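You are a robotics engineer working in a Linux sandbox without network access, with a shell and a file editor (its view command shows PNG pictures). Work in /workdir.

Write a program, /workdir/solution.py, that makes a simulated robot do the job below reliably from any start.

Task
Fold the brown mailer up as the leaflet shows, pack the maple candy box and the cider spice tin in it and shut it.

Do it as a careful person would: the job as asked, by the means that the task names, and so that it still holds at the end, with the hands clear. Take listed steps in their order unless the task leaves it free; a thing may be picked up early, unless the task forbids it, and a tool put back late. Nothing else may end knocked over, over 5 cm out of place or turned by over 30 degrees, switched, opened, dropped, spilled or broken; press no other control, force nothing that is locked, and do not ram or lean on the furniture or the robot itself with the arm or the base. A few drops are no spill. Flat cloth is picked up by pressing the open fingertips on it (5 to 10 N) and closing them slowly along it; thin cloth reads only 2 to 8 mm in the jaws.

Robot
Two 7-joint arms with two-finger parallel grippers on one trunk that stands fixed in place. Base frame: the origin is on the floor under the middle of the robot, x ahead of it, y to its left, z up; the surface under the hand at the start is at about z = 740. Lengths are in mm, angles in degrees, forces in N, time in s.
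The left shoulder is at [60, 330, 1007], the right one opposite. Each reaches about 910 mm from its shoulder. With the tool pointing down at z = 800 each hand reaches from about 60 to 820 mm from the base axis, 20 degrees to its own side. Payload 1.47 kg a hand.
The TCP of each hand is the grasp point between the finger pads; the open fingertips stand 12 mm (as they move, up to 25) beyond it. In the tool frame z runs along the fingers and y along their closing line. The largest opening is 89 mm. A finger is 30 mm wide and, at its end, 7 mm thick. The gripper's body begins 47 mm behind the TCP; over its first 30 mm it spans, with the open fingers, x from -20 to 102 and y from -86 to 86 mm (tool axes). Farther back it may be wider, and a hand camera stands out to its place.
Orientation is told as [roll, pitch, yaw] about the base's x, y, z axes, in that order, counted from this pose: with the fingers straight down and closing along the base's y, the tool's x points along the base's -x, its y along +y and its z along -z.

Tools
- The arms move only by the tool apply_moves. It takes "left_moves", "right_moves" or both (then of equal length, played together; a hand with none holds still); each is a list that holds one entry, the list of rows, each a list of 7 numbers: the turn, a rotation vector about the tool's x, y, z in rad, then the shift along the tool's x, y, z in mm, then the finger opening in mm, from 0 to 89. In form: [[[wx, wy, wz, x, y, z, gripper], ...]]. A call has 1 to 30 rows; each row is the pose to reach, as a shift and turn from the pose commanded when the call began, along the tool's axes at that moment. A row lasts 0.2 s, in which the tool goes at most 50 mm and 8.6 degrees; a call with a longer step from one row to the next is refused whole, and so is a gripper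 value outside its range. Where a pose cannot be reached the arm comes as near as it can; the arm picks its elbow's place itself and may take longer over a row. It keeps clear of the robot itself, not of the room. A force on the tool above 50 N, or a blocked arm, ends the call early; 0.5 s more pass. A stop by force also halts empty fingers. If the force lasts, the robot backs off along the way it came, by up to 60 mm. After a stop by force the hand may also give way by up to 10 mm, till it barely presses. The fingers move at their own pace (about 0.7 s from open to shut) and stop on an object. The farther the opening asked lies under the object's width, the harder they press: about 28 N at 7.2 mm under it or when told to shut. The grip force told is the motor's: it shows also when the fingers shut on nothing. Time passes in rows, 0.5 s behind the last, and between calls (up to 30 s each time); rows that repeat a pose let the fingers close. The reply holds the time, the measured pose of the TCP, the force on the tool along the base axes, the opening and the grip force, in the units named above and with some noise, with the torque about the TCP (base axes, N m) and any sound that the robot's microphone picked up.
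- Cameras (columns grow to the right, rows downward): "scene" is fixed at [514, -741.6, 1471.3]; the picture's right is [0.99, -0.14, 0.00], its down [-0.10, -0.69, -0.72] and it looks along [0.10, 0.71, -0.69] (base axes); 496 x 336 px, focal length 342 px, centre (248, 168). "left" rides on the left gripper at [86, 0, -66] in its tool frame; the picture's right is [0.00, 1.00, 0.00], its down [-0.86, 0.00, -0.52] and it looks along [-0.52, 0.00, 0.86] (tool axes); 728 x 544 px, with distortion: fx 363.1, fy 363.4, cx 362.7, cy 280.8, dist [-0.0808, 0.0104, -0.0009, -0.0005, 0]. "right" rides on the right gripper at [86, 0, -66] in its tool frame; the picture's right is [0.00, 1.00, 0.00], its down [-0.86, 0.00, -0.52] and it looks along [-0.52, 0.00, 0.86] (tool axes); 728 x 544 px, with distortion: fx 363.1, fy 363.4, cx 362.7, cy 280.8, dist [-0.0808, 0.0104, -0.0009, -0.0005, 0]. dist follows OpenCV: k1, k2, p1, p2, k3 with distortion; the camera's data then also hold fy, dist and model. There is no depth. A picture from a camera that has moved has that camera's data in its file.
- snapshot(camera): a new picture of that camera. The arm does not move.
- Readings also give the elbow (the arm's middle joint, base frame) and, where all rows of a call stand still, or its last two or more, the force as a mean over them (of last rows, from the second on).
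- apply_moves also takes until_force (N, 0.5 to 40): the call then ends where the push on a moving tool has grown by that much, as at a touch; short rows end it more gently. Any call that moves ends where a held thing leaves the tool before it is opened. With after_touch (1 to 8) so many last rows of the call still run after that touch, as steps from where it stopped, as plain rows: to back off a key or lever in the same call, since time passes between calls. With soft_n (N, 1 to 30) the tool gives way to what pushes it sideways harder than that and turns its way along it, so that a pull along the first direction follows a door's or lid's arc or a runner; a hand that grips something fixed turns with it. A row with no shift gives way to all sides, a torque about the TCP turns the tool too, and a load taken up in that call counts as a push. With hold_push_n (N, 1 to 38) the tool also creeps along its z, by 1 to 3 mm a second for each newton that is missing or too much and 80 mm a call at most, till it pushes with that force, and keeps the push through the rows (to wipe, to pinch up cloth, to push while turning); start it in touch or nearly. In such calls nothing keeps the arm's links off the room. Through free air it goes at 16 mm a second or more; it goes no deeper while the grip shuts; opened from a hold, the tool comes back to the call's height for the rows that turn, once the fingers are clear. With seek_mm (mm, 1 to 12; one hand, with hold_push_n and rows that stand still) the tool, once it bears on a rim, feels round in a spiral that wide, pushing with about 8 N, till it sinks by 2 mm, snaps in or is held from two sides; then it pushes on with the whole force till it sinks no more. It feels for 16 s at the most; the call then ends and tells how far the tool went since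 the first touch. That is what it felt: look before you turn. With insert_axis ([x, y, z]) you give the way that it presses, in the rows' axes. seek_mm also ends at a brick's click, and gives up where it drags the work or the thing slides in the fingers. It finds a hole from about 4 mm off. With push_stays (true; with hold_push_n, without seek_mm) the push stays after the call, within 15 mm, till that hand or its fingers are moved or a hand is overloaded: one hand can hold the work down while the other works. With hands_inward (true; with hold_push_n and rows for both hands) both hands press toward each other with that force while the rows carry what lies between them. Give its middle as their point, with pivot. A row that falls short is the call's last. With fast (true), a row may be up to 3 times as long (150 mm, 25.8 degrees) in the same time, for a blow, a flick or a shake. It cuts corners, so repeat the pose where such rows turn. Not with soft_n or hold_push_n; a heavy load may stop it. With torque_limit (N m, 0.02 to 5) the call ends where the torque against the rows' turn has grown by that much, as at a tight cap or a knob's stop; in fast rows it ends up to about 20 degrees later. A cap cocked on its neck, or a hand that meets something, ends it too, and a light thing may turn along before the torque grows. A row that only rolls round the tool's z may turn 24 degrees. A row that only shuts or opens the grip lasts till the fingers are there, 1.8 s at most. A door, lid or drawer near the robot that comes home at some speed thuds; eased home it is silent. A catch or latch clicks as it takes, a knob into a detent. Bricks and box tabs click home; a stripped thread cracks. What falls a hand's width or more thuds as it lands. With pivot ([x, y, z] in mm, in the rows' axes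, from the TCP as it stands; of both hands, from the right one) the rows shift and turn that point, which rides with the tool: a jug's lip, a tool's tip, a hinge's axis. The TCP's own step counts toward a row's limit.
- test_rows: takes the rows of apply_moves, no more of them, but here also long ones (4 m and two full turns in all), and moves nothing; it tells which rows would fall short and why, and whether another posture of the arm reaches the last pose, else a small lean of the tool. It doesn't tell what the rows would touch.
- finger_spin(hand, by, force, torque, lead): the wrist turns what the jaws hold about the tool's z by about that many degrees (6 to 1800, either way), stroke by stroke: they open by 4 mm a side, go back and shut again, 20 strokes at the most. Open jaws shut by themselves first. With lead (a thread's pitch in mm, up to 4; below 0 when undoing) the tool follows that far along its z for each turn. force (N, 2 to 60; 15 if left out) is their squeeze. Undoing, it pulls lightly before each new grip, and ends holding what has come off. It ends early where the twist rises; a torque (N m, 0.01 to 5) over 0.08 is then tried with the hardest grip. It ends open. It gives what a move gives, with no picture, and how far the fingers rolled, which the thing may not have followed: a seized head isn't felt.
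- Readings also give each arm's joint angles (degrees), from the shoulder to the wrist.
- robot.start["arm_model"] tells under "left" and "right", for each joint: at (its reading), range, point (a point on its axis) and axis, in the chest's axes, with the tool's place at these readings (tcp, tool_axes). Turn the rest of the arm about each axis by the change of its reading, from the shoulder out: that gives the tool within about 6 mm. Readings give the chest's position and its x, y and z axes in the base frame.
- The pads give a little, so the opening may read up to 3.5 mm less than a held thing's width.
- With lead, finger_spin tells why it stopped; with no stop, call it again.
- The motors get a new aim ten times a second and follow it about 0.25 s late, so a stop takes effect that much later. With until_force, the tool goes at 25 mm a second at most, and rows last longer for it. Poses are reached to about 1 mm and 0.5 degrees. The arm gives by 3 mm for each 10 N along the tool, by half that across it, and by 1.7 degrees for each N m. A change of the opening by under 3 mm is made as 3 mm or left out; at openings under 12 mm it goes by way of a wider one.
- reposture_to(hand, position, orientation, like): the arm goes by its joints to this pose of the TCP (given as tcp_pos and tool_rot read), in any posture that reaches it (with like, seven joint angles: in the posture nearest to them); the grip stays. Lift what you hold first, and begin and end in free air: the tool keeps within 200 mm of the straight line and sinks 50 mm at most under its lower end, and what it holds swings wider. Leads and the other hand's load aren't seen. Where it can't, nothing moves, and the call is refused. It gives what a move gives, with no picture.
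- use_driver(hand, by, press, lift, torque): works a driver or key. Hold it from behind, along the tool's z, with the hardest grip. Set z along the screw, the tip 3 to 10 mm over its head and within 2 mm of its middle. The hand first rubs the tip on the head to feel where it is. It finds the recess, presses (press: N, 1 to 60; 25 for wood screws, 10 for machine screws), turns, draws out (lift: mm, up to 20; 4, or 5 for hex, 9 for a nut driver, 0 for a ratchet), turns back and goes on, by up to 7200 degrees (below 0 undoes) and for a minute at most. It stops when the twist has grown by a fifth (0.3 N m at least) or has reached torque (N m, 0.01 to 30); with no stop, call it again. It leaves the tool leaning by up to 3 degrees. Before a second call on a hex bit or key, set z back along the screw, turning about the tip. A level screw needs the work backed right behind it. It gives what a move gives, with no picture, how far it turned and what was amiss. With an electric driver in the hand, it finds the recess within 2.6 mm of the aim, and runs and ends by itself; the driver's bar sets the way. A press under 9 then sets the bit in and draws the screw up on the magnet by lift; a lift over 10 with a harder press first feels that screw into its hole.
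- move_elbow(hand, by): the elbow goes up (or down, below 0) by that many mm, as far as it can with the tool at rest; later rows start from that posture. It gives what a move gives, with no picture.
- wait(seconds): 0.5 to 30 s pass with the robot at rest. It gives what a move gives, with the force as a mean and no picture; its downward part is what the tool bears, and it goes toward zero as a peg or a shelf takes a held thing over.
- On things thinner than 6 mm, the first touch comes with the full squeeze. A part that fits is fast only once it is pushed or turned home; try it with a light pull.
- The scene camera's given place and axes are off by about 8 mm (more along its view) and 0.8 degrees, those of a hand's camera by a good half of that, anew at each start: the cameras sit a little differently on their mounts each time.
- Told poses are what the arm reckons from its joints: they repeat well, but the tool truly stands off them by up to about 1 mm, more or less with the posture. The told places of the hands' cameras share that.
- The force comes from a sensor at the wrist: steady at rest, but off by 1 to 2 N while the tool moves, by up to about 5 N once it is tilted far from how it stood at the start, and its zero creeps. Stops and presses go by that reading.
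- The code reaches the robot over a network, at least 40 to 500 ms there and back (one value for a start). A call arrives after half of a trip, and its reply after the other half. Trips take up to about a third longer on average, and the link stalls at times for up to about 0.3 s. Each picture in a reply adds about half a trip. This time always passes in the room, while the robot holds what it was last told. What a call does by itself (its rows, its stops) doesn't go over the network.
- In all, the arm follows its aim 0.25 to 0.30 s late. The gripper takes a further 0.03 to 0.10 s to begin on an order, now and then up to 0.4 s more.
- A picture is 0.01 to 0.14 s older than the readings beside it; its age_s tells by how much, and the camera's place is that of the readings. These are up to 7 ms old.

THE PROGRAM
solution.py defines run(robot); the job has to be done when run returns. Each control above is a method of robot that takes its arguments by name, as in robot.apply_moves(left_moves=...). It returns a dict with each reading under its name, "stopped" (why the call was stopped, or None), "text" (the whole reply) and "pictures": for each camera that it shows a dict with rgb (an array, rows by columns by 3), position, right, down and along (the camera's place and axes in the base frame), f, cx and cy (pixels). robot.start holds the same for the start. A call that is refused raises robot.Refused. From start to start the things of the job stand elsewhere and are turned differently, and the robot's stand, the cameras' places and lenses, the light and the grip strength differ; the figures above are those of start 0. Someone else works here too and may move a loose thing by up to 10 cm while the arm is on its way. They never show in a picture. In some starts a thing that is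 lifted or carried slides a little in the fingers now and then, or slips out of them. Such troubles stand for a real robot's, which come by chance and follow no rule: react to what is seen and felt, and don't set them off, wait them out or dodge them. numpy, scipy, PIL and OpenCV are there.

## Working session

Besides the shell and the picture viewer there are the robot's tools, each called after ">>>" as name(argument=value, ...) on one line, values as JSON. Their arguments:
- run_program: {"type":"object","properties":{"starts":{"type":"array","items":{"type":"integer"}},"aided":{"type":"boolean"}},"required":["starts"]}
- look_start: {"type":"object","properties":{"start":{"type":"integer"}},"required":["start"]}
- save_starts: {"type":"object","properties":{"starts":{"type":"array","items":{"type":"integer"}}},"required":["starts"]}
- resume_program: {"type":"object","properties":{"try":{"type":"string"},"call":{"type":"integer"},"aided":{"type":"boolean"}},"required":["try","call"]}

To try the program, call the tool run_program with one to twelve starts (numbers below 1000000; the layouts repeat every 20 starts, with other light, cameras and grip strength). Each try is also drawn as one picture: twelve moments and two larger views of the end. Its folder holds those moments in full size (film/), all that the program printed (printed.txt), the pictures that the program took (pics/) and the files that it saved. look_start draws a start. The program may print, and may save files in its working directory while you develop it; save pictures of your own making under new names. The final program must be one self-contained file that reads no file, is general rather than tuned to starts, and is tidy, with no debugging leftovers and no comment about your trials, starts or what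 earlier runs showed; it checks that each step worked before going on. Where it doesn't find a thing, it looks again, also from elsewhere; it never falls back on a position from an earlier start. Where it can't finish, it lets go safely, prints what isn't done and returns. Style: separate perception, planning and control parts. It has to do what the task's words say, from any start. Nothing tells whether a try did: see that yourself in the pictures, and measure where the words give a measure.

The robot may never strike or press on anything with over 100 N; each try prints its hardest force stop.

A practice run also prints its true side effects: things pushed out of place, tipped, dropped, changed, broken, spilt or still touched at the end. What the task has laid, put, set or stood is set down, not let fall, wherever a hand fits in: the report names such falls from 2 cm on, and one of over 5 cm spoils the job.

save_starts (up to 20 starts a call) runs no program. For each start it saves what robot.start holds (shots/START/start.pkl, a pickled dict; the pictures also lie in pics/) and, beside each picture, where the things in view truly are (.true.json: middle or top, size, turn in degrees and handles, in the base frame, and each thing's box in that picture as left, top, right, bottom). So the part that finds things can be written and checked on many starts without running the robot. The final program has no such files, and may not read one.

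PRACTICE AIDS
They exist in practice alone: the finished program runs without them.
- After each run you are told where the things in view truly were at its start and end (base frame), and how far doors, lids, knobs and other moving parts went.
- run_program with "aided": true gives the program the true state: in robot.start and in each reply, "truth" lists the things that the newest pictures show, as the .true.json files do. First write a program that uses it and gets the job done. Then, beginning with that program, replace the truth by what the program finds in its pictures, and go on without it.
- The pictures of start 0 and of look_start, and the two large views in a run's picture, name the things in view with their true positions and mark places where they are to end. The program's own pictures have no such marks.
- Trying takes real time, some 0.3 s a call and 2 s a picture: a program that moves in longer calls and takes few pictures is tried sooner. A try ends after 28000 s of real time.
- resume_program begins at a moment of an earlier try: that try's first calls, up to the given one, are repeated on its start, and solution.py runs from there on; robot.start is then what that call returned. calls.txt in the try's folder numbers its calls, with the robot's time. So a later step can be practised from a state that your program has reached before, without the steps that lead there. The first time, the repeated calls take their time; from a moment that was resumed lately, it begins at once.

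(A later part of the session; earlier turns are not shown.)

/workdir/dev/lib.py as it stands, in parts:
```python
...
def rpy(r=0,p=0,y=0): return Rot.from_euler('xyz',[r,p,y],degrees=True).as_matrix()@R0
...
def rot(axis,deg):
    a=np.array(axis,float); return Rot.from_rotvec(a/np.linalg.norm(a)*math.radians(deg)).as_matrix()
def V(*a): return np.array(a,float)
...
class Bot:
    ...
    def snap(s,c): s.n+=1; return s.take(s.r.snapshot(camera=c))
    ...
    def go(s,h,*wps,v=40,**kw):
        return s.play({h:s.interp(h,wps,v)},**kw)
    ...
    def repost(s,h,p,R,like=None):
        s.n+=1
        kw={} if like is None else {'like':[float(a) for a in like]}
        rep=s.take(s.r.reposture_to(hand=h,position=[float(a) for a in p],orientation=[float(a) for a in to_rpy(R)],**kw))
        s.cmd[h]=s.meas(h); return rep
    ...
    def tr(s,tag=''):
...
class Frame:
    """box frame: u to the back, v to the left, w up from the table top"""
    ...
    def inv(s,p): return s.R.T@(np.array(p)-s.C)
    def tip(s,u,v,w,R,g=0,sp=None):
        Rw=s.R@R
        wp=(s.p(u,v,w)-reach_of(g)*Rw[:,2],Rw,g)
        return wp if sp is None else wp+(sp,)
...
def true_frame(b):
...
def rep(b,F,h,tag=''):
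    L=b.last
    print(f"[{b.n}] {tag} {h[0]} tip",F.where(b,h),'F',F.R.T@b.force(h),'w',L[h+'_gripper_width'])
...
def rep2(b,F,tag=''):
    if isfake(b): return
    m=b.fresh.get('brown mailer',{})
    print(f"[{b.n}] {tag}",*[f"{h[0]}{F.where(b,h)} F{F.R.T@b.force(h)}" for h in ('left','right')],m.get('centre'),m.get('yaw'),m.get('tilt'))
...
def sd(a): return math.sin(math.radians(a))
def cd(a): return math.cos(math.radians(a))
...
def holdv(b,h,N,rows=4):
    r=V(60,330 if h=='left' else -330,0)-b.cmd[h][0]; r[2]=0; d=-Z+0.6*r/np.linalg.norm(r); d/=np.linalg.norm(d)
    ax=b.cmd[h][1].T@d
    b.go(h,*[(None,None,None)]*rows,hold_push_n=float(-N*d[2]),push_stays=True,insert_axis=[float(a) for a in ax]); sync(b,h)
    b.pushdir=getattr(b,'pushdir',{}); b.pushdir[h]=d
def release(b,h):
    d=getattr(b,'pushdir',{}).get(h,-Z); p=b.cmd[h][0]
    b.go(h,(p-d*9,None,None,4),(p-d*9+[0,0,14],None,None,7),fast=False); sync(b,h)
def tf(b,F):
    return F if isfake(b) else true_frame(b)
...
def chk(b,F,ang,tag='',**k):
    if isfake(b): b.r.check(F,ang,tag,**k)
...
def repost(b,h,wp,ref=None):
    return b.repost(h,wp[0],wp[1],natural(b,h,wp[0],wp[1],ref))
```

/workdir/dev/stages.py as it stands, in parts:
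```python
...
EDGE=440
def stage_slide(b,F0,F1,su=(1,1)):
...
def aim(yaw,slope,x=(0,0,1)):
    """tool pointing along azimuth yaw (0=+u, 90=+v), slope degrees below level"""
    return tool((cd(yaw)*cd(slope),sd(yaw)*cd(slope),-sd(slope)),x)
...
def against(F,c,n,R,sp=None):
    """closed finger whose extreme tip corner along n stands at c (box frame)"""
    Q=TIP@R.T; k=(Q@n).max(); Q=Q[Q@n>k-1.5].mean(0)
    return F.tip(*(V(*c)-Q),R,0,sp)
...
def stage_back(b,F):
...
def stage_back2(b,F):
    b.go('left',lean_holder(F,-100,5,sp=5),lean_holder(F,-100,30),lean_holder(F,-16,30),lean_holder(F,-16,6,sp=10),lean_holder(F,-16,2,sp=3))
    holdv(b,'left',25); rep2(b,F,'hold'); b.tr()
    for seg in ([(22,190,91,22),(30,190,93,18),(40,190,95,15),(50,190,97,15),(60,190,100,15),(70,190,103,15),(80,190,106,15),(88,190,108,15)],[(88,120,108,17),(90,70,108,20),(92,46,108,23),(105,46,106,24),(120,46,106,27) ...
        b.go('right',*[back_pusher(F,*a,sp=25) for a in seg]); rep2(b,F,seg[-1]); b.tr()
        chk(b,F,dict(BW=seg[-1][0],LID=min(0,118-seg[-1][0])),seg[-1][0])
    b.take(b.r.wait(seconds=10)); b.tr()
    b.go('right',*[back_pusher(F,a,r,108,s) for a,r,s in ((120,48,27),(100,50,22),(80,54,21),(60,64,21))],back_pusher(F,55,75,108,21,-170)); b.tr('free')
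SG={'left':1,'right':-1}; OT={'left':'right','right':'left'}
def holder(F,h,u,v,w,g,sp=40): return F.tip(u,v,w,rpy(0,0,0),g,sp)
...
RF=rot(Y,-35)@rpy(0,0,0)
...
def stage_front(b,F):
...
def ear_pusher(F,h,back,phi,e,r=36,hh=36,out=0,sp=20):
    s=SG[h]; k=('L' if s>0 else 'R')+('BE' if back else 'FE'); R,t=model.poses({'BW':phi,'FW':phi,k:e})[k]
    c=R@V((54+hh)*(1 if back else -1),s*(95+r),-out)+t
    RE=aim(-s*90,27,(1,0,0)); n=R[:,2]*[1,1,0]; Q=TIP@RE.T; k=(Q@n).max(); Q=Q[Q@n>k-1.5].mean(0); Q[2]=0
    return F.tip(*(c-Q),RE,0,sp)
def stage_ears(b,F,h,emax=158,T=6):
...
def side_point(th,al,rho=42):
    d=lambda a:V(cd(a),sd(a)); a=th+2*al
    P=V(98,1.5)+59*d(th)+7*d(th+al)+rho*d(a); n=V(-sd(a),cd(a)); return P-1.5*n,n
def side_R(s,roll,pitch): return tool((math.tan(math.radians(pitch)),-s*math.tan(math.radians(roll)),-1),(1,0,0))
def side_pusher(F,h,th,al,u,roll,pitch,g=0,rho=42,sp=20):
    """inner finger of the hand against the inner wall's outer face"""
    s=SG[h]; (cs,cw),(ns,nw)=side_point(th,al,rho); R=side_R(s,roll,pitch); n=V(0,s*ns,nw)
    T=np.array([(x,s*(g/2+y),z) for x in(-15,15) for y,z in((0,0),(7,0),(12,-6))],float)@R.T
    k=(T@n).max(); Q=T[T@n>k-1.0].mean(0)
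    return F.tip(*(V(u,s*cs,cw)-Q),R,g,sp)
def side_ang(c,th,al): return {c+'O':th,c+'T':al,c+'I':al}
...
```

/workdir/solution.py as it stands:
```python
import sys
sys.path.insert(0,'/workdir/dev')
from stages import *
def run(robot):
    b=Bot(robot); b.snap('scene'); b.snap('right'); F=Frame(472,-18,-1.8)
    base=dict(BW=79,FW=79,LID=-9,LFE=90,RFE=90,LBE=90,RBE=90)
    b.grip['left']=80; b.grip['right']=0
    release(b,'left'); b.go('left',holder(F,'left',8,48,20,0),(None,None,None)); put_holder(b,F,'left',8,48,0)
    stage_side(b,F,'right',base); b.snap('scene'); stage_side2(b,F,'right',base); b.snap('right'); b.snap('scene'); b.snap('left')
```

View /workdir/pics/a.png

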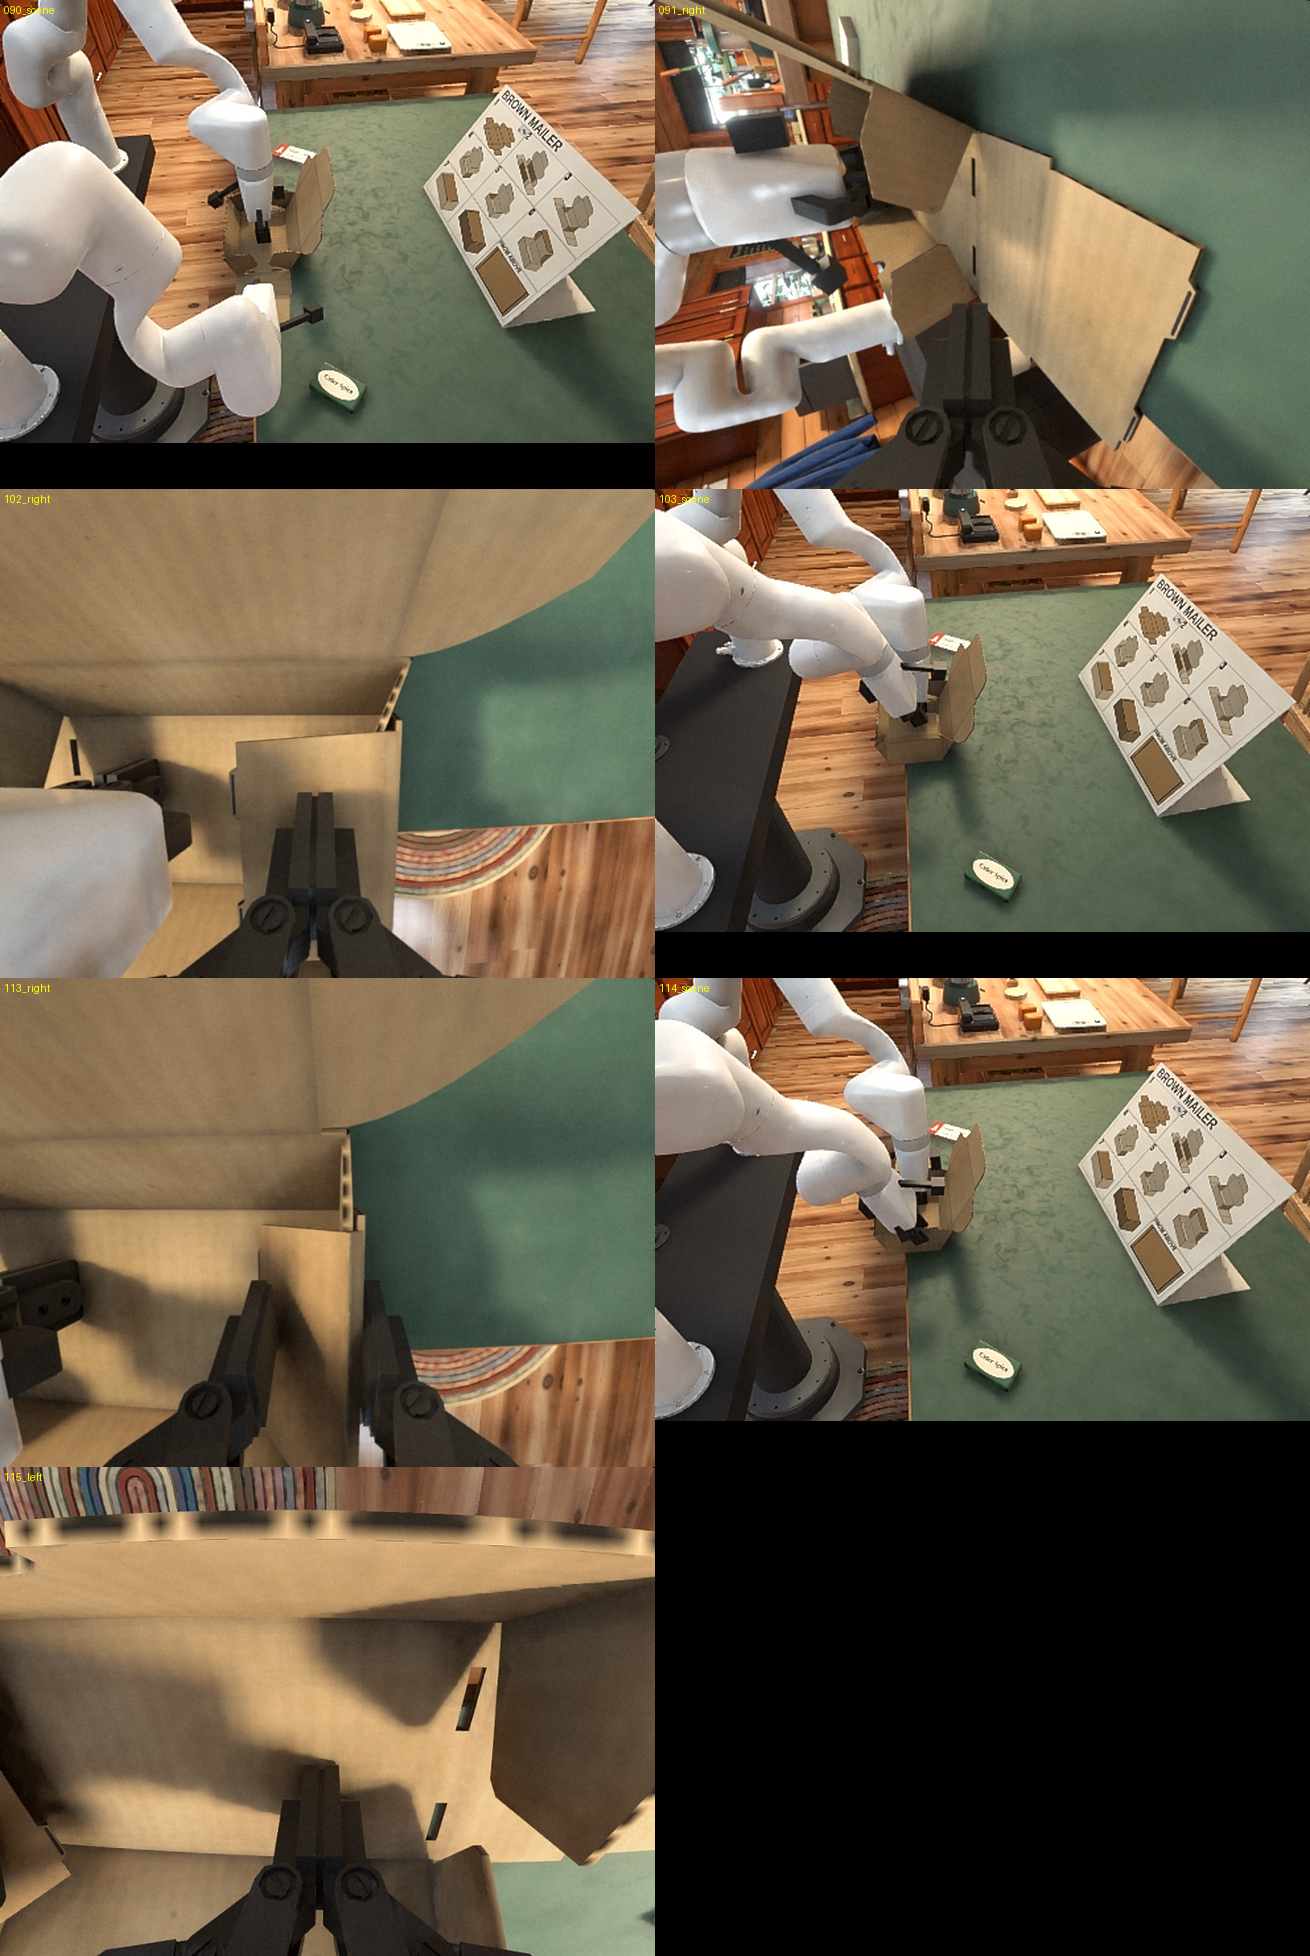

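```bash
cd /workdir
grep -v NOTE runs/022_start0/printed.txt | cut -c1-170; grep -v NOTE runs/021_start0/printed.txt | cut -c1-170
```

```text
frame [475. -18.] -1.8
[3] 140 l[25.9 71.3 43. ] F[0.4 1.3 0.1] r[ 22.5 -39.7   3. ] F[-3.4 -2.7 25.1] [475.0, -18.0, 741.0] -92.0 0
[3]  FW=79 BW=71 LBE=136 LID=-1
[4] 158 l[33.8 63.9 40.1] F[-0.4  0.8  0.3] r[ 22.5 -39.6   3. ] F[-3.2 -2.6 25.2] [475.0, -18.0, 741.0] -92.0 0
[4]  FW=79 BW=68 LBE=151 LID=-1
[5] free FW=79 BW=67 LBE=88 LID=-1
[8] 140 l[-22.3  72.3  41.8] F[0.1 0.8 0.5] r[ 22.6 -39.6   3.1] F[-2.8 -2.5 24.8] [475.0, -18.0, 741.0] -92.0 0
[8]  FW=77 BW=67 LFE=137 LBE=88 LID=-1
[9] 158 l[-31.3  64.9  39.5] F[0.6 1.3 0.6] r[ 22.6 -39.6   3. ] F[-2.9 -2.6 24.9] [475.0, -18.0, 741.0] -92.0 0
[9]  FW=72 BW=67 LFE=152 LBE=88 LID=-1
[10] free FW=71 BW=67 LFE=89 LBE=88 LID=-1
[16] held l[ 0.7 36.   2.8] F[ 2.3  0.2 19.9] r[ -19.8 -228.5  151.1] F[-0.1  0.1  0.2] [472.0, -18.0, 741.0] -92.0 0
frame [472. -18.] -1.8
[19] 140 l[ 3.6 35.7  2.7] F[ 2.6  0.2 22.9] r[ 29.4 -70.8  45. ] F[-0.7 -0.7  0.6] [472.0, -18.0, 741.0] -92.0 0
[19]  FW=71 BW=71 LFE=89 LBE=87 RBE=139
[20] 158 l[ 3.6 35.7  2.7] F[ 2.5  0.3 22.9] r[ 38.9 -63.3  41.3] F[-0.9 -0.5  0.4] [472.0, -18.0, 741.0] -92.0 0
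[20]  FW=71 BW=64 LFE=89 LBE=87 RBE=155
[21] free FW=71 BW=63 LFE=89 LBE=87 RBE=90
[24] 140 l[ 3.5 35.7  2.7] F[ 2.8  0.1 22.7] r[-28.4 -71.   44.5] F[-0.2 -0.5  0.9] [472.0, -18.0, 741.0] -92.0 0
[24]  FW=74 BW=63 LFE=88 RFE=142 LBE=87 RBE=90
[25] 158 l[ 3.5 35.6  2.7] F[ 2.6  0.3 22.9] r[-37.7 -64.   41. ] F[ 0.1 -0.6  0.7] [472.0, -18.0, 741.0] -92.0 0
[25]  FW=70 BW=63 LFE=88 RFE=159 LBE=87 RBE=90
[26] free FW=70 BW=63 LFE=88 RFE=93 LBE=87 RBE=90
[3] hold l[-2.7 23.8 13.3] F[-4.6  5.4 25.8] r[252.5 -66.7  36.2] F[-0.1 -0.4 -0.7] [471.0, -21.0, 741.0] -90.0 0
[3]  FW=-1 BW=10 LFE=0 RFE=0 LBE=0 RBE=0 LO=0 LT=0 RO=0 LID=8 RW=0 TF=1 ([471.0, -21.0, 741.0], -90.0, 0)
[4] (88, 190, 108, 15) l[-2.5 23.4 13.3] F[-4.8  4.9 25.8] r[ 75.7 -64.2 190.9] F[ 0.9  0.3 -0.3] [471.0, -21.0, 741.0] -90.0 0
[4]  FW=-1 BW=81 LFE=0 LBE=0 RBE=0 LO=0 LT=0 RO=0 LID=10 LW=0 RW=0 TF=2 ([471.0, -21.0, 741.0], -90.0, 0)
[5] (130, 46, 106, 30) l[-2.5 23.3 13.3] F[-4.7  4.6 25.7] r[ 39.5 -62.6  46.5] F[6.5 0.3 2.1] [471.0, -21.0, 741.0] -90.0 0
[5]  FW=-1 BW=126 LFE=0 LBE=0 RBE=0 LO=0 RO=0 RT=0 RI=0 LID=-5 LW=0 RW=0 ([471.0, -21.0, 741.0], -90.0, 0)
[6] (141, 46, 106, 32) l[-2.6 23.3 13.3] F[-4.5  4.3 25.1] r[ 34.1 -61.6  46. ] F[8.  0.9 7.8] [471.0, -21.0, 741.0] -90.0 0
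[6]  FW=-1 BW=131 LFE=0 LBE=0 RBE=0 LO=0 RO=0 RT=0 RI=0 LID=-13 LW=0 RW=0 ([471.0, -21.0, 741.0], -90.0, 0)
[6]  FW=-1 BW=132 LFE=0 LBE=0 RBE=0 LO=0 RO=0 RT=0 RI=0 LID=-14 LW=0 RW=0 ([471.0, -22.0, 741.0], -90.0, 0)
[7] free FW=-1 BW=75 LFE=0 LBE=0 RBE=0 LO=0 LT=0 RO=0 RT=0 RI=0 LID=-1 RW=0 ([471.0, -22.0, 741.0], -90.0, 0)
  SHORT left [ -1.6   2.5 -12. ] 0.3 [51.2, 8.9, 4.3, 149.2, -89.8, 28.6, -40.3]
[15] 130 l[-39.4  53.   31.6] F[-3.1 -0.7  2.8] r[ 24.8 -37.3   1.5] F[-3.5 -2.2 23.5] [475.0, -18.0, 741.0] -92.0 0
[15]  FW=121 BW=74 LFE=0 RFE=0 LBE=0 RBE=0 LO=0 LT=0 RO=0 RT=0 LID=-1 RW=0 ([475.0, -18.0, 741.0], -92.0, 0)
[16] 141 l[-31.5  52.7  25.8] F[-1.7 -1.4  3.7] r[ 24.8 -37.3   1.5] F[-3.3 -2.3 23.6] [475.0, -18.0, 741.0] -92.0 0
[16]  FW=134 BW=74 LFE=0 RFE=-0 LBE=0 RBE=0 LO=0 LT=0 RO=0 RT=0 LID=-1 RW=0 ([475.0, -18.0, 741.0], -92.0, 0)
[16]  FW=134 BW=74 LFE=0 RFE=-0 LBE=0 RBE=0 LO=0 LT=0 RO=0 RT=0 LID=-1 RW=0 ([475.0, -18.0, 741.0], -92.0, 0)
[17] free FW=79 BW=74 LFE=0 RFE=-0 LBE=0 RBE=0 LO=0 RO=0 RT=0 RI=0 LID=-1 RW=0 ([475.0, -18.0, 741.0], -92.0, 0)
frame [475. -18.] -1.8
  SHORT left [ 8.3  8.  12.4] 3.9 [-2.2, 40.7, 2.3, 107.8, 73.6, 65.9, -57.2]
[21] 140 l[ 81.8 124.9  20.2] F[-0.8  1.1  2.3] r[ 23.2 -39.2   3.9] F[-2.5 -0.5  5.6] [476.0, -18.0, 741.0] -92.0 0
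[21]  FW=79 BW=74 RFE=-0 LBE=0 RBE=0 LO=0 LT=0 LI=0 RO=0 RT=0 LID=-1 LW=0 ([476.0, -18.0, 741.0], -92.0, 0)
  SHORT left [ 7.9 16.2 -1.6] 1.6 [-0.1, 34.9, 7.6, 120.1, 82.7, 62.7, -62.4]
[22] 158 l[40.1 76.7 33.3] F[ 8.2 18.  -3.8] r[ 22.1 -44.7   5.9] F[ -9.7 -12.4  16. ] [458.0, -44.0, 747.0] -78.0 3
[22]  FW=79 BW=73 RFE=0 LBE=1 RBE=0 LO=-0 LT=0 LI=0 RO=3 LID=-8 LW=8 RW=0 ([458.0, -44.0, 747.0], -78.0, 3)
[24] free FW=79 BW=70 RFE=0 LBE=1 RBE=-0 LT=-0 LI=-0 RO=1 RT=1 LID=-1 LW=1 RW=0 ([467.0, -48.0, 741.0], -61.0, 0)
[27] 140 l[-16.   74.2  32.9] F[2.  6.  7.8] r[ 25.2 -40.1   4.8] F[ 0.1 -1.6  4.5] [479.0, -62.0, 741.0] -58.0 0
[27]  FW=79 BW=58 LFE=0 RFE=0 LBE=-6 RBE=-0 LO=0 LT=-0 LI=-0 RO=0 LID=-1 LW=1 ([479.0, -62.0, 741.0], -58.0, 0)
[28] 158 l[-27.   64.   37.3] F[0.3 6.  7.5] r[ 24.8 -39.7   4.9] F[-0.3 -1.1  4.1] [484.0, -67.0, 741.0] -53.0 0
[28]  FW=78 BW=63 LFE=0 RFE=0 LBE=-1 RBE=-0 LO=0 LT=-0 LI=-0 RO=0 LID=-1 LW=1 ([484.0, -67.0, 741.0], -53.0, 0)
[29] free FW=78 BW=57 LFE=0 RFE=0 LBE=-1 RBE=-0 LO=0 LT=-0 LI=-0 RO=0 LID=-1 LW=1 ([486.0, -65.0, 741.0], -55.0, 0)
  SHORT right [ 3.5 -1.2 -0.9] 0.9 [13.8, -10.0, -2.1, 137.3, 0.0, 52.0, -166.2]
frame [485.8 -64.8] 34.6
Traceback (most recent call last):
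  File "solution.py", line 11, in run
    stage_ears(b,F,'right'); b.snap('scene'); b.snap('right')
    ~~~~~~~~~~^^^^^^^^^^^^^
  File "/workdir/dev/stages.py", line 75, in stage_ears
    if back: repost(b,h,(p[0]+side*70+[0,0,130],p[1]))
             ~~~~~~^^^^^^^^^^^^^^^^^^^^^^^^^^^^^^^^^^^
  File "/workdir/dev/lib.py", line 182, in repost
    return b.repost(h,wp[0],wp[1],natural(b,h,wp[0],wp[1],ref))
                                  ~~~~~~~^^^^^^^^^^^^^^^^^^^^^
  File "/workdir/dev/lib.py", line 180, in natural
    return best[1]
           ~~~~^^^
TypeError: 'NoneType' object is not subscriptable
```

```bash
cd /workdir
cat >> dev/stages.py <<'EOF'

def wall_pusher(F,back,phi,v,rho=44,sp=25):
    s=1 if back else -1; n=V(-s*sd(phi),0,cd(phi)); c=V(s*(54+rho*cd(phi)),v,1.5+rho*sd(phi))-1.5*n
    return against(F,c,n,aim(-90-s*14,25,(1,0,0)),sp)
def stage_raise(b,F):
    base=dict(BW=70,FW=70,LFE=88,LBE=88)
    for back in (1,0):
        b.go('left',wall_pusher(F,back,52,165),wall_pusher(F,back,52,76)); chk(b,F,base,'in')
        b.go('left',*[wall_pusher(F,back,a,76,sp=12) for a in (70,82,94)]); rep2(b,F,'raise'); b.tr(); chk(b,F,{**base,'BW' if back else 'FW':92},'up')
        b.go('left',*[wall_pusher(F,back,a,76,sp=10) for a in (82,70,55)],wall_pusher(F,back,55,165)); b.tr('free')
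def stage_pinch(b,F):
    R=rpy(0,-4,0); base=dict(BW=76,FW=78,LFE=88,LBE=88)
    p=b.cmd['left'][0]; b.go('left',(p+[0,30,110],None,None))
    repost(b,'left',F.tip(0,150,170,R,0))
    b.go('left',F.tip(0,97,80,R,50),F.tip(1,97,23,R,50,20)); chk(b,F,base,'over'); b.snap('left')
    b.go('left',F.tip(1,95,23,R,0),(None,None,None),(None,None,None),(None,None,None)); rep(b,F,'left','pinched'); b.tr()
    b.go('left',F.tip(0,95,3,R,0,4)); rep(b,F,'left','down'); b.tr()
    holdv(b,'left',20); rep2(b,F,'hold'); b.tr(); chk(b,F,{**base,'BW':90,'FW':90},'held'); b.snap('left')
def stage_ears2(b,F,h,phi,base,emax=158):
    s=SG[h]; c='L' if s>0 else 'R'; RE=aim(-s*90,27,(1,0,0)); base=dict(base)
    for back in (1,0):
        k=c+('BE' if back else 'FE')
        p=ear_pusher(F,h,back,phi,0,out=12); side=F.R@V(0,s,0)
        if back: repost(b,h,(p[0]+side*70+[0,0,130],p[1]))
        else: b.go(h,(p[0]+side*60+[0,0,10],p[1],0))
        b.go(h,(p[0]+side*45+[0,0,10],p[1],0),p); chk(b,F,base,k+'0')
        b.go(h,*[ear_pusher(F,h,back,phi,e) for e in (0,20,40,60,80,100,120,140,emax,emax,emax,emax)]); rep2(b,F,k); b.tr(); chk(b,F,{**base,k:emax},emax)
        b.go(h,*[ear_pusher(F,h,back,phi,e,r) for e,r in ((140,40),(120,42),(100,42),(80,42),(60,50))],F.tip(0,s*175,45,RE,0)); b.tr('free'); base[k]=85
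def stage_side(b,F,h,base):
    s=SG[h]; c='L' if s>0 else 'R'
    ue=F.inv(V(EDGE,F.p(0,s*215,0)[1],740))[0]; u0=ue-19; R=side_R(s,36,0)
    p=against(F,(u0,s*232,-15),Z,R)
    b.go(h,(p[0]+[0,0,70],p[1],0),p,against(F,(u0,s*211,-15),Z,R))
    for seg in ([(0,0,u0,36,0),(12,3,u0,36,0),(24,5,u0+10,36,8),(36,6,-32,36,16),(48,6,-25,35,24),(60,6,-20,30,28)],[(75,6,-15,22,30),(84,6,-15,15,30),(90,6,-15,10,30)],[(90,15,-15,5,30),(90,25,-15,0,30),(90,35,-15,0,30),(90,45,-15,0,30)]):
        b.go(h,*[side_pusher(F,h,*a) for a in seg]); rep2(b,F,seg[-1]); b.tr(); chk(b,F,{**base,**side_ang(c,*seg[-1][:2])},seg[-1])
def stage_side2(b,F,h,base):
    s=SG[h]; c='L' if s>0 else 'R'
    for al,sb in ((45,107),(52,106),(60,104),(68,102),(75,101),(82,100.5),(87,100),(90,100)):
        g=sb-side_point(90,al)[0][0]
        b.go(h,side_pusher(F,h,90,al,-15,0,30,g,sp=8),(None,None,None)); rep(b,F,h,(al,round(g))); b.tr(); chk(b,F,{**base,**side_ang(c,90,al)},al)
    b.go(h,(None,None,0),(None,None,None),(None,None,None)); rep(b,F,h,'shut'); b.tr()
def stage_right(b,F):
    base=dict(BW=90,FW=90,LFE=90,LBE=90)
    release(b,'right'); b.go('right',(b.cmd['right'][0]+[0,0,110],None,None),holder(F,'right',-20,-230,150,0))
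    stage_ears2(b,F,'right',90,base); base.update(RFE=90,RBE=90)
    stage_side(b,F,'right',base); stage_side2(b,F,'right',base)
EOF
cat > dev/all.py <<'EOF'
import sys
sys.path.insert(0,'/workdir/dev')
from stages import *
def run(robot):
    b=Bot(robot); F0=true_frame(b); robot.verbose=False
    F=Frame(EDGE+33,-20,0)
    stage_slide(b,F0,F); stage_back(b,F)
    stage_back2(b,F); stage_front(b,F)
    b.go('left',against(F,(-110,120,150),Z,RF))
    stage_ears(b,F,'left'); print('-----'); robot.verbose=True
    stage_raise(b,F); stage_pinch(b,F); stage_right(b,F)
EOF
python3 dev/fake.py 0 440 dev/all.py | sed -n '/-----/,$p' | cut -c1-190
```

```text
-----
    #41 t=118 n=9 l: J4m56 low9knuckle-1 q[0,49,8,95,64,71,-45] 
      chk in l.body/LW:3 r.pad-1/FL:-1
    #42 t=120 n=5 l: J2m70 low14knuckle-1 q[0,41,8,104,65,70,-46] gap38pad1/knuckle1
      chk up l.pad1/BW:-1 l.pad1/LID:1 l.pad-1/LBE:3 l.body/LW:2 r.pad-1/FL:-1 r.body/BW:5 r.box/LID:-1 r.body/TF:0 r.body/RW:4
    #43 t=123 n=9 l: J2m69 low10knuckle-1 q[-7,48,4,96,59,78,-48] gap45pad1/knuckle1
    #44 t=126 n=12 l: J4m25 low11knuckle-1 q[-2,19,17,154,115,56,-90] 
      chk in r.pad-1/FL:-1
    #45 t=128 n=5 l: J4m28 low52cam q[-2,15,17,151,111,54,-82] 
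      chk up l.pad1/FW:-1 l.pad-1/LFE:3 r.pad-1/FL:-1
    #46 t=130 n=9 l: J4m25 low49cam q[-12,17,8,156,96,62,-88] 
    #47 t=132 n=3 l: J4m19 low86cam q[-15,-11,4,162,80,68,-64] 
    #48 repost left [27, -3, 0, 127, -2, 52, -152] err 0
    #49 t=137 n=6 l: J7m25 low22pad-1 q[30,18,2,129,-5,30,-144] gap5knuckle-1/knuckle1
      chk over r.pad-1/FL:-1 r.box/LID:1
    #50 t=138 n=4 l: J7m32 low22pad-1 q[30,18,2,128,-5,31,-143] gap14body/knuckle1
[52] pinched l tip [ 1.1 95.  23.1] F [0. 0. 0.] w 0.0
    #51 t=140 n=6 l: J7m32 low2pad-1 q[31,21,2,129,-6,28,-143] gap12body/knuckle1
[53] down l tip [ 0.1 95.   3.1] F [0. 0. 0.] w 0.0
    #52 t=142 n=4 l: J7m32 low2pad-1 q[31,21,2,129,-6,28,-143] gap13body/knuckle1
      chk held l.pad-1/FL:-1 l.box/LID:3 l.knuckle1/LFE:-1 l.knuckle1/LBE:-1 l.pad1/LO:-1 l.box/LW:3 r.pad-1/FL:-1 r.body/BW:6 r.wrist/LID:1 r.wrist/TF:-0 r.body/RW:5
    #53 t=143 n=5 r: J7m28 low5pad-1 q[29,25,3,118,-2,37,-147] gap10body/knuckle1
    #54 t=146 n=8 r: J7m7 low60pad-1 q[18,-9,-6,136,-1,53,-168] gap10body/knuckle1
    #55 repost right [-14, 21, 1, 113, 61, 80, -45] err 0
    #56 t=151 n=7 r: J4m67 low29knuckle1 q[-9,36,6,114,70,66,-56] 
      chk RBE0 l.pad-1/FL:-1 l.box/LID:3 l.pad-1/LFE:-1 l.pad-1/LBE:-1 l.pad1/LO:-1 l.box/LW:3
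    #57 t=154 n=13 r: J4m50 low29knuckle1 q[-5,29,10,126,79,59,-61] 
      chk 158 l.pad-1/FL:-1 l.box/LID:3 l.pad-1/LFE:-1 l.pad-1/LBE:-1 l.pad1/LO:-1 l.box/LW:3 r.pad-1/RBE:-1 r.body/RW:-1
    #58 t=156 n=8 r: J4m49 low29knuckle1 q[-14,26,3,130,68,69,-64] 
    #59 t=158 n=3 r: J4m36 low37knuckle1 q[-16,16,0,145,66,69,-71] 
    #60 t=159 n=4 r: J4m35 low59cam q[-11,17,6,146,76,64,-72] 
      chk RFE0 l.pad-1/FL:-1 l.box/LID:3 l.pad-1/LFE:-1 l.pad-1/LBE:-1 l.pad1/LO:-1 l.box/LW:3
    #61 t=163 n=13 r: J4m37 low29knuckle1 q[-5,24,11,136,83,59,-66] 
      chk 158 l.pad-1/FL:-1 l.box/LID:3 l.pad-1/LFE:-1 l.pad-1/LBE:-1 l.pad1/LO:-1 l.box/LW:3 r.pad-1/RFE:-1 r.cam/RW:4
    #62 t=165 n=8 r: J4m44 low29knuckle1 q[-14,26,3,130,68,69,-64] 
    #63 t=167 n=7 r: J4m35 low8body q[-5,18,3,143,63,40,-60] 
    #64 t=170 n=11 r: J4m27 low23body q[6,-6,14,152,92,18,-60] 
      chk (60, 6, -20, 30, 28) l.pad-1/FL:-1 l.box/LID:3 l.pad-1/LFE:-1 l.pad-1/LBE:-1 l.pad1/LO:-1 l.box/LW:3 r.bar-1/RI:1
    #65 t=172 n=4 r: J4m25 low90pad1 q[-30,-10,63,156,16,-1,21] 
      chk (90, 6, -15, 10, 30) l.pad-1/FL:-1 l.box/LID:3 l.pad-1/LFE:-1 l.pad-1/LBE:-1 l.pad1/LO:-1 l.box/LW:3 r.bar-1/RI:1
    #66 t=173 n=4 r: J4m28 low67pad-1 q[-65,-22,105,147,7,5,39] gap66body/body
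      chk (90, 45, -15, 0, 30) l.pad-1/FL:-1 l.box/LID:3 l.pad-1/LFE:-1 l.pad-1/LBE:-1 l.pad1/LO:-1 l.box/LW:3 r.cam/TF:4 r.pad-1/RI:0
    #67 t=175 n=5 r: J4m30 low65pad-1 q[-64,-20,102,151,6,2,37] gap67body/knuckle-1
[70] (45, 56) r tip [ -2.  -82.6  74.5] F [0. 0. 0.] w 55.94974746830583
      chk 45 l.pad-1/FL:-1 l.box/LID:3 l.pad-1/LFE:-1 l.pad-1/LBE:-1 l.pad1/LO:-1 l.box/LW:3 r.cam/TF:3 r.pad-1/RI:0
    #68 t=176 n=3 r: J4m30 low56pad-1 q[-70,-21,108,150,6,0,38] gap63body/knuckle-1
[71] (52, 55) r tip [ -2.  -78.7  63.6] F [0. 0. 0.] w 54.6313786222384
      chk 52 l.pad-1/FL:-1 l.box/LID:3 l.pad-1/LFE:-1 l.pad-1/LBE:-1 l.pad1/LO:-1 l.box/LW:3 r.cam/TF:3 r.pad-1/RI:0
    #69 t=178 n=3 r: J4m30 low44pad-1 q[-75,-22,113,151,6,-2,38] gap65body/knuckle-1
[72] (60, 49) r tip [ -2.  -79.4  51.8] F [0. 0. 0.] w 49.18524478543749
      chk 60 l.pad-1/FL:-1 l.box/LID:3 l.pad-1/LFE:-1 l.pad-1/LBE:-1 l.pad1/LO:-1 l.box/LW:3 r.cam/TF:4 r.pad1/RO:4 r.pad1/RT:4 r.pad-1/RI:-0
    #70 t=179 n=3 r: J4m30 low34pad-1 q[-79,-23,117,151,6,-4,38] 
[73] (68, 41) r tip [ -2.  -81.7  41.4] F [0. 0. 0.] w 40.74494824175337
      chk 68 l.pad-1/FL:-1 l.box/LID:3 l.pad-1/LFE:-1 l.pad-1/LBE:-1 l.pad1/LO:-1 l.box/LW:3 r.cam/LID:4 r.cam/TF:5 r.pad1/RFE:5 r.pad1/RBE:5 r.pad1/RO:2 r.pad1/RT:2 r.pad-1/RI:-0 r.cam/RW:5
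    #71 t=180 n=2 r: J4m30 low27pad-1 q[-82,-23,120,151,6,-6,39] 
[74] (75, 32) r tip [ -2.  -85.   34.2] F [0. 0. 0.] w 32.06051888970015
      chk 75 l.pad-1/FL:-1 l.box/LID:3 l.pad-1/LFE:-1 l.pad-1/LBE:-1 l.pad1/LO:-1 l.box/LW:3 r.cam/LID:4 r.pad1/RFE:5 r.pad1/RBE:5 r.pad1/RO:2 r.pad1/RT:2 r.pad-1/RI:-0 r.cam/RW:4
    #72 t=181 n=2 r: J4m29 low22pad-1 q[-84,-23,122,152,5,-7,39] 
[75] (82, 22) r tip [ -2.  -89.3  29. ] F [0. 0. 0.] w 22.450537969412437
      chk 82 l.pad-1/FL:-1 l.box/LID:3 l.pad-1/LFE:-1 l.pad-1/LBE:-1 l.pad1/LO:-1 l.box/LW:3 r.cam/LID:5 r.pad1/RFE:5 r.pad1/RBE:5 r.pad1/RO:2 r.pad1/RT:2 r.pad-1/RI:1 r.cam/RW:5
    #73 t=183 n=2 r: J4m29 low19pad-1 q[-85,-23,123,152,5,-8,38] 
[76] (87, 15) r tip [ -2.1 -92.6  26.8] F [0. 0. 0.] w 14.872385043575875
      chk 87 l.pad-1/FL:-1 l.box/LID:3 l.pad-1/LFE:-1 l.pad-1/LBE:-1 l.pad1/LO:-1 l.box/LW:3 r.cam/LID:5 r.pad1/RFE:4 r.pad1/RBE:4 r.pad1/RO:1 r.pad1/RT:1 r.pad-1/RI:1 r.cam/RW:5
    #74 t=184 n=3 r: J4m27 low11pad-1 q[-84,-24,123,154,6,-10,40] 
[77] (90, 11) r tip [-15.  -94.8  18.5] F [0. 0. 0.] w 10.500000000000014
      chk 90 l.pad-1/FL:-1 l.box/LID:3 l.pad-1/LFE:-1 l.pad-1/LBE:-1 l.pad1/LO:-1 l.box/LW:3 r.knuckle-1/FW:0 r.pad1/RFE:4 r.pad1/RO:1 r.pad-1/RT:1 r.pad-1/RI:1
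    #75 t=185 n=3 r: J4m27 low11pad-1 q[-84,-24,123,154,6,-10,40] 
[78] shut r tip [-15.2 -94.8  18.8] F [0. 0. 0.] w 0.0
```

```bash
cd /workdir && python3 - <<'EOF'
s=open('dev/stages.py').read()
s=s.replace("return against(F,c,n,aim(-90-s*14,25,(1,0,0)),sp)","return against(F,c,n,aim(-90-s*16,32,(1,0,0)),sp)")
s=s.replace("wall_pusher(F,back,52,165),wall_pusher(F,back,52,76)","wall_pusher(F,back,55,160),wall_pusher(F,back,55,78)").replace("for a in (70,82,94)","for a in (70,82,91)")
s=s.replace("F.tip(0,97,80,R,50),F.tip(1,97,23,R,50,20)","F.tip(0,98,80,R,40),F.tip(1,98,23,R,40,20)")
i=s.rindex("def stage_side(b,F,h,base):")
s=s[:i]+'''def side_R(s,lean,yaw,pitch=0): return rot(X,-s*lean)@rot(Y,-pitch)@rpy(0,0,s*yaw)
def side_pusher(F,h,th,al,u,lean,yaw,g=0,rho=42,sp=20):
    """inner finger of the hand against the inner wall's outer face"""
    s=SG[h]; (cs,cw),(ns,nw)=side_point(th,al,rho); R=side_R(s,lean,yaw,4*(1-yaw/90)); n=V(0,s*ns,nw)
    T=np.array([(x,-s*g/2+y,z) for x in(-15,15) for y,z in (((0,0),(-7*s,0),(-12*s,-6)) if g else ((7,0),(-7,0),(12,-6),(-12,-6)))],float)@R.T
    k=(T@n).max(); Q=T[T@n>k-1.0].mean(0); Q[0]=0
    return F.tip(*(V(u,s*cs,cw)-Q),R,g,sp)
def stage_side(b,F,h,base):
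    s=SG[h]; c='L' if s>0 else 'R'
    ue=F.inv(V(EDGE,F.p(0,s*215,0)[1],740))[0]; u0=ue-14; R=side_R(s,40,90); print('ue',ue)
    p=against(F,(u0,s*234,-8),Z,R)
    b.go(h,(b.cmd[h][0]+[0,0,110],None,None)); repost(b,h,(p[0]+[0,0,150],p[1]))
    b.go(h,(p[0]+[0,0,70],p[1],0),p,against(F,(u0,s*208,-8),Z,R)); rep(b,F,h,'under')
    for seg in ([(0,0,u0,40,90),(12,3,u0,40,90),(24,5,u0+12,40,90),(36,6,-22,40,90),(48,6,-12,38,90),(60,6,-8,32,90)],[(75,6,-8,22,90),(84,6,-8,14,90),(88,6,-8,8,90)],[(88,6,-8,5,60),(88,6,-8,3,30),(88,6,-8,0,0)],[(90,15,-6,0,0),(90,25,-6,0,0),(90,35,-6,0,0),(90,45,-6,0,0)]):
        b.go(h,*[side_pusher(F,h,*a) for a in seg]); rep2(b,F,seg[-1]); b.tr(); chk(b,F,{**base,**side_ang(c,*seg[-1][:2])},seg[-1])
def stage_side2(b,F,h,base):
    s=SG[h]; c='L' if s>0 else 'R'
    for al,sb in ((45,107),(52,106),(60,104),(68,102),(75,101),(82,100.5),(87,100),(90,100)):
        g=sb-side_point(90,al)[0][0]
        b.go(h,side_pusher(F,h,90,al,-4,0,0,g,sp=8),(None,None,None)); rep(b,F,h,(al,round(g))); b.tr(); chk(b,F,{**base,**side_ang(c,90,al)},al)
    b.go(h,(None,None,0),(None,None,None),(None,None,None)); rep(b,F,h,'shut'); b.tr()
'''+s[s.rindex("def stage_right"):]
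open('dev/stages.py','w').write(s)
EOF
python3 dev/fake.py 0 440 dev/all.py | sed -n '/-----/,$p' | sed 's/ l.pad-1\/FL:-1 l.box\/LID:3 l.pad-1\/LFE:-1 l.pad-1\/LBE:-1 l.pad1\/LO:-1 l.box\/LW:3//' | grep -v '^\[' | cut -c1-190
```

```text
-----
    #41 t=118 n=9 l: J4m56 low13bar-1 q[3,46,6,97,60,67,-39] 
      chk in l.body/LW:1 r.pad-1/FL:-1
    #42 t=120 n=5 l: J2m74 low18bar-1 q[3,39,7,104,61,66,-40] gap39pad1/knuckle1
      chk up l.pad-1/BW:0 l.pad1/LID:3 l.pad-1/LBE:6 l.body/LW:5 r.pad-1/FL:-1 r.body/BW:5 r.box/LID:-1 r.body/TF:0 r.body/RW:4
    #43 t=123 n=9 l: J2m72 low13bar-1 q[-4,45,2,97,55,74,-43] gap46pad1/knuckle1
    #44 t=126 n=12 l: J4m23 low14bar-1 q[3,13,17,154,118,48,-87] 
      chk in r.pad-1/FL:-1
    #45 t=128 n=5 l: J4m27 low65cam q[4,10,18,151,114,45,-79] 
      chk up l.pad-1/FW:0 l.pad-1/LFE:6 r.pad-1/FL:-1
    #46 t=130 n=9 l: J4m23 low61cam q[-6,10,8,158,100,54,-85] 
    #47 t=132 n=3 l: J4m18 low98cam q[-10,-18,4,163,79,60,-58] 
    #48 repost left [27, -3, 0, 127, -2, 52, -152] err 0
    #49 t=137 n=6 l: J7m25 low22pad-1 q[30,18,2,129,-5,30,-144] gap8knuckle-1/knuckle1
      chk over r.pad-1/FL:-1 r.box/LID:1
    #50 t=138 n=4 l: J7m32 low22pad-1 q[30,18,2,128,-5,31,-143] gap14body/knuckle1
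    #51 t=140 n=6 l: J7m32 low2pad-1 q[31,21,2,129,-6,28,-143] gap12body/knuckle1
    #52 t=142 n=4 l: J7m32 low2pad-1 q[31,21,2,129,-6,28,-143] gap13body/knuckle1
      chk held l.pad-1/FL:-1 l.box/LID:3 l.knuckle1/LFE:-1 l.knuckle1/LBE:-1 l.pad1/LO:-1 l.box/LW:3 r.pad-1/FL:-1 r.body/BW:6 r.wrist/LID:1 r.wrist/TF:-0 r.body/RW:5
    #53 t=143 n=5 r: J7m28 low5pad-1 q[29,25,3,118,-2,37,-147] gap10body/knuckle1
    #54 t=146 n=8 r: J7m7 low60pad-1 q[18,-9,-6,136,-1,53,-168] gap10body/knuckle1
    #55 repost right [-14, 21, 1, 113, 61, 80, -45] err 0
    #56 t=151 n=7 r: J4m67 low29knuckle1 q[-9,36,6,114,70,66,-56] 
      chk RBE0
    #57 t=154 n=13 r: J4m50 low29knuckle1 q[-5,29,10,126,79,59,-61] 
      chk 158 r.pad-1/RBE:-1 r.body/RW:-1
    #58 t=156 n=8 r: J4m49 low29knuckle1 q[-14,26,3,130,68,69,-64] 
    #59 t=158 n=3 r: J4m36 low37knuckle1 q[-16,16,0,145,66,69,-71] 
    #60 t=159 n=4 r: J4m35 low59cam q[-11,17,6,146,76,64,-72] 
      chk RFE0
    #61 t=163 n=13 r: J4m37 low29knuckle1 q[-5,24,11,136,83,59,-66] 
      chk 158 r.pad-1/RFE:-1 r.cam/RW:4
    #62 t=165 n=8 r: J4m44 low29knuckle1 q[-14,26,3,130,68,69,-64] 
ue -33.0
    #63 t=166 n=3 r: J4m49 low73knuckle1 q[-14,9,2,132,63,76,-51] 
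    #64 repost right [-3, -5, -9, 142, 44, 62, -130] err 0
    #65 t=171 n=6 r: J7m21 low-2knuckle1 q[0,19,-4,141,66,46,-153] 
    #66 t=174 n=11 r: J7m23 low6knuckle1 q[8,3,-1,138,47,46,-119] 
      chk (60, 6, -8, 32, 90) r.pad1/RI:0
    #67 t=176 n=5 r: J4m43 low89pad-1 q[17,2,6,133,11,43,-74] 
      chk (88, 6, -8, 8, 90) r.pad-1/RI:0
    #68 t=180 n=15 r: J7m25 low102pad-1 q[18,3,9,133,-3,41,-150] gap68wrist/cam
      chk (88, 6, -8, 0, 0) r.bar1/RI:-0
    #69 t=181 n=4 r: J7m27 low67pad-1 q[22,12,11,128,-7,37,-141] gap62body/body
      chk (90, 45, -6, 0, 0) r.pad-1/RI:-0
    #70 t=183 n=5 r: J7m30 low65pad-1 q[19,10,10,131,-6,36,-145] gap65body/knuckle1
      chk 45 r.pad1/RI:0
    #71 t=184 n=3 r: J7m30 low56pad-1 q[20,11,10,131,-7,34,-144] gap63body/knuckle1
      chk 52 r.pad1/RI:0
    #72 t=186 n=3 r: J7m31 low44pad-1 q[20,13,10,132,-8,33,-144] gap65body/knuckle1
      chk 60 r.pad-1/RO:4 r.pad-1/RT:4 r.pad1/RI:-0
    #73 t=187 n=3 r: J7m31 low34pad-1 q[20,14,10,132,-8,31,-144] 
      chk 68 r.pad-1/RFE:5 r.pad-1/RBE:5 r.pad-1/RO:2 r.pad-1/RT:2 r.pad1/RI:-0
    #74 t=188 n=2 r: J7m31 low27pad-1 q[20,14,10,133,-9,30,-144] 
      chk 75 r.pad-1/RFE:5 r.pad-1/RBE:5 r.pad-1/RO:2 r.pad-1/RT:2 r.pad1/RI:-0
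    #75 t=189 n=2 r: J7m31 low20pad-1 q[19,15,9,133,-9,29,-144] 
      chk 82 r.pad-1/RFE:5 r.pad-1/RBE:5 r.pad-1/RO:2 r.pad-1/RT:2 r.pad1/RI:0
    #76 t=191 n=2 r: J7m31 low18pad-1 q[19,15,9,134,-9,28,-144] 
      chk 87 r.pad-1/RFE:4 r.pad-1/RBE:4 r.pad-1/RO:1 r.pad-1/RT:1 r.pad1/RI:0
    #77 t=192 n=2 r: J7m30 low17pad-1 q[19,15,9,134,-9,28,-145] 
      chk 90 r.pad-1/RFE:4 r.pad-1/RBE:4 r.pad-1/RO:1 r.pad1/RT:1 r.pad1/RI:1
    #78 t=193 n=3 r: J7m30 low18pad-1 q[19,15,9,134,-9,28,-145] 
```

```bash
cd /workdir && python3 - <<'EOF'
s=open('dev/stages.py').read()
s=s.replace("R=side_R(s,lean,yaw,4*(1-yaw/90))","R=side_R(s,lean,yaw,4+lean/40*5)").replace("R=side_R(s,40,90); print","R=side_R(s,40,90,9); print")
open('dev/stages.py','w').write(s)
EOF
python3 dev/fake.py 0 440 dev/all.py | sed -n '/^ue/,$p' | sed 's/ l.pad-1\/FL:-1 l.box\/LID:3 l.pad-1\/LFE:-1 l.pad-1\/LBE:-1 l.pad1\/LO:-1 l.box\/LW:3//' | grep -v '^\[' | cut -c1-190 | head -9
cat > solution.py <<'EOF'
import sys
sys.path.insert(0,'/workdir/dev')
from stages import *
def run(robot):
    b=Bot(robot); b.snap('scene'); b.snap('left'); F=true_frame(b)
    b.grip['left']=0; b.grip['right']=80
    stage_raise(b,F); stage_pinch(b,F); F=tf(b,F); stage_right(b,F)
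    b.snap('right'); b.snap('scene'); b.snap('left')
EOF
```

```text
ue -33.0
    #63 t=166 n=3 r: J4m49 low73knuckle1 q[-14,9,2,132,63,76,-51] 
    #64 repost right [-22, 16, -2, 131, -128, -56, 31] err 0
    #65 t=171 n=6 r: J6m42 low18body q[-28,39,5,135,-109,-40,1] 
    #66 t=174 n=11 r: J5m45 low21knuckle1 q[-5,21,1,121,-130,-44,48] 
      chk (60, 6, -8, 32, 90) r.pad-1/RI:-0
    #67 t=176 n=5 r: J5m8 low88pad-1 q[30,24,-11,102,-167,-48,103] gap70wrist/cam
      chk (88, 6, -8, 8, 90) r.pad-1/RI:-0
    #68 t=180 n=15 r: J5m1 low101pad-1 q[38,29,-14,95,-174,-53,22] gap69wrist/cam
```

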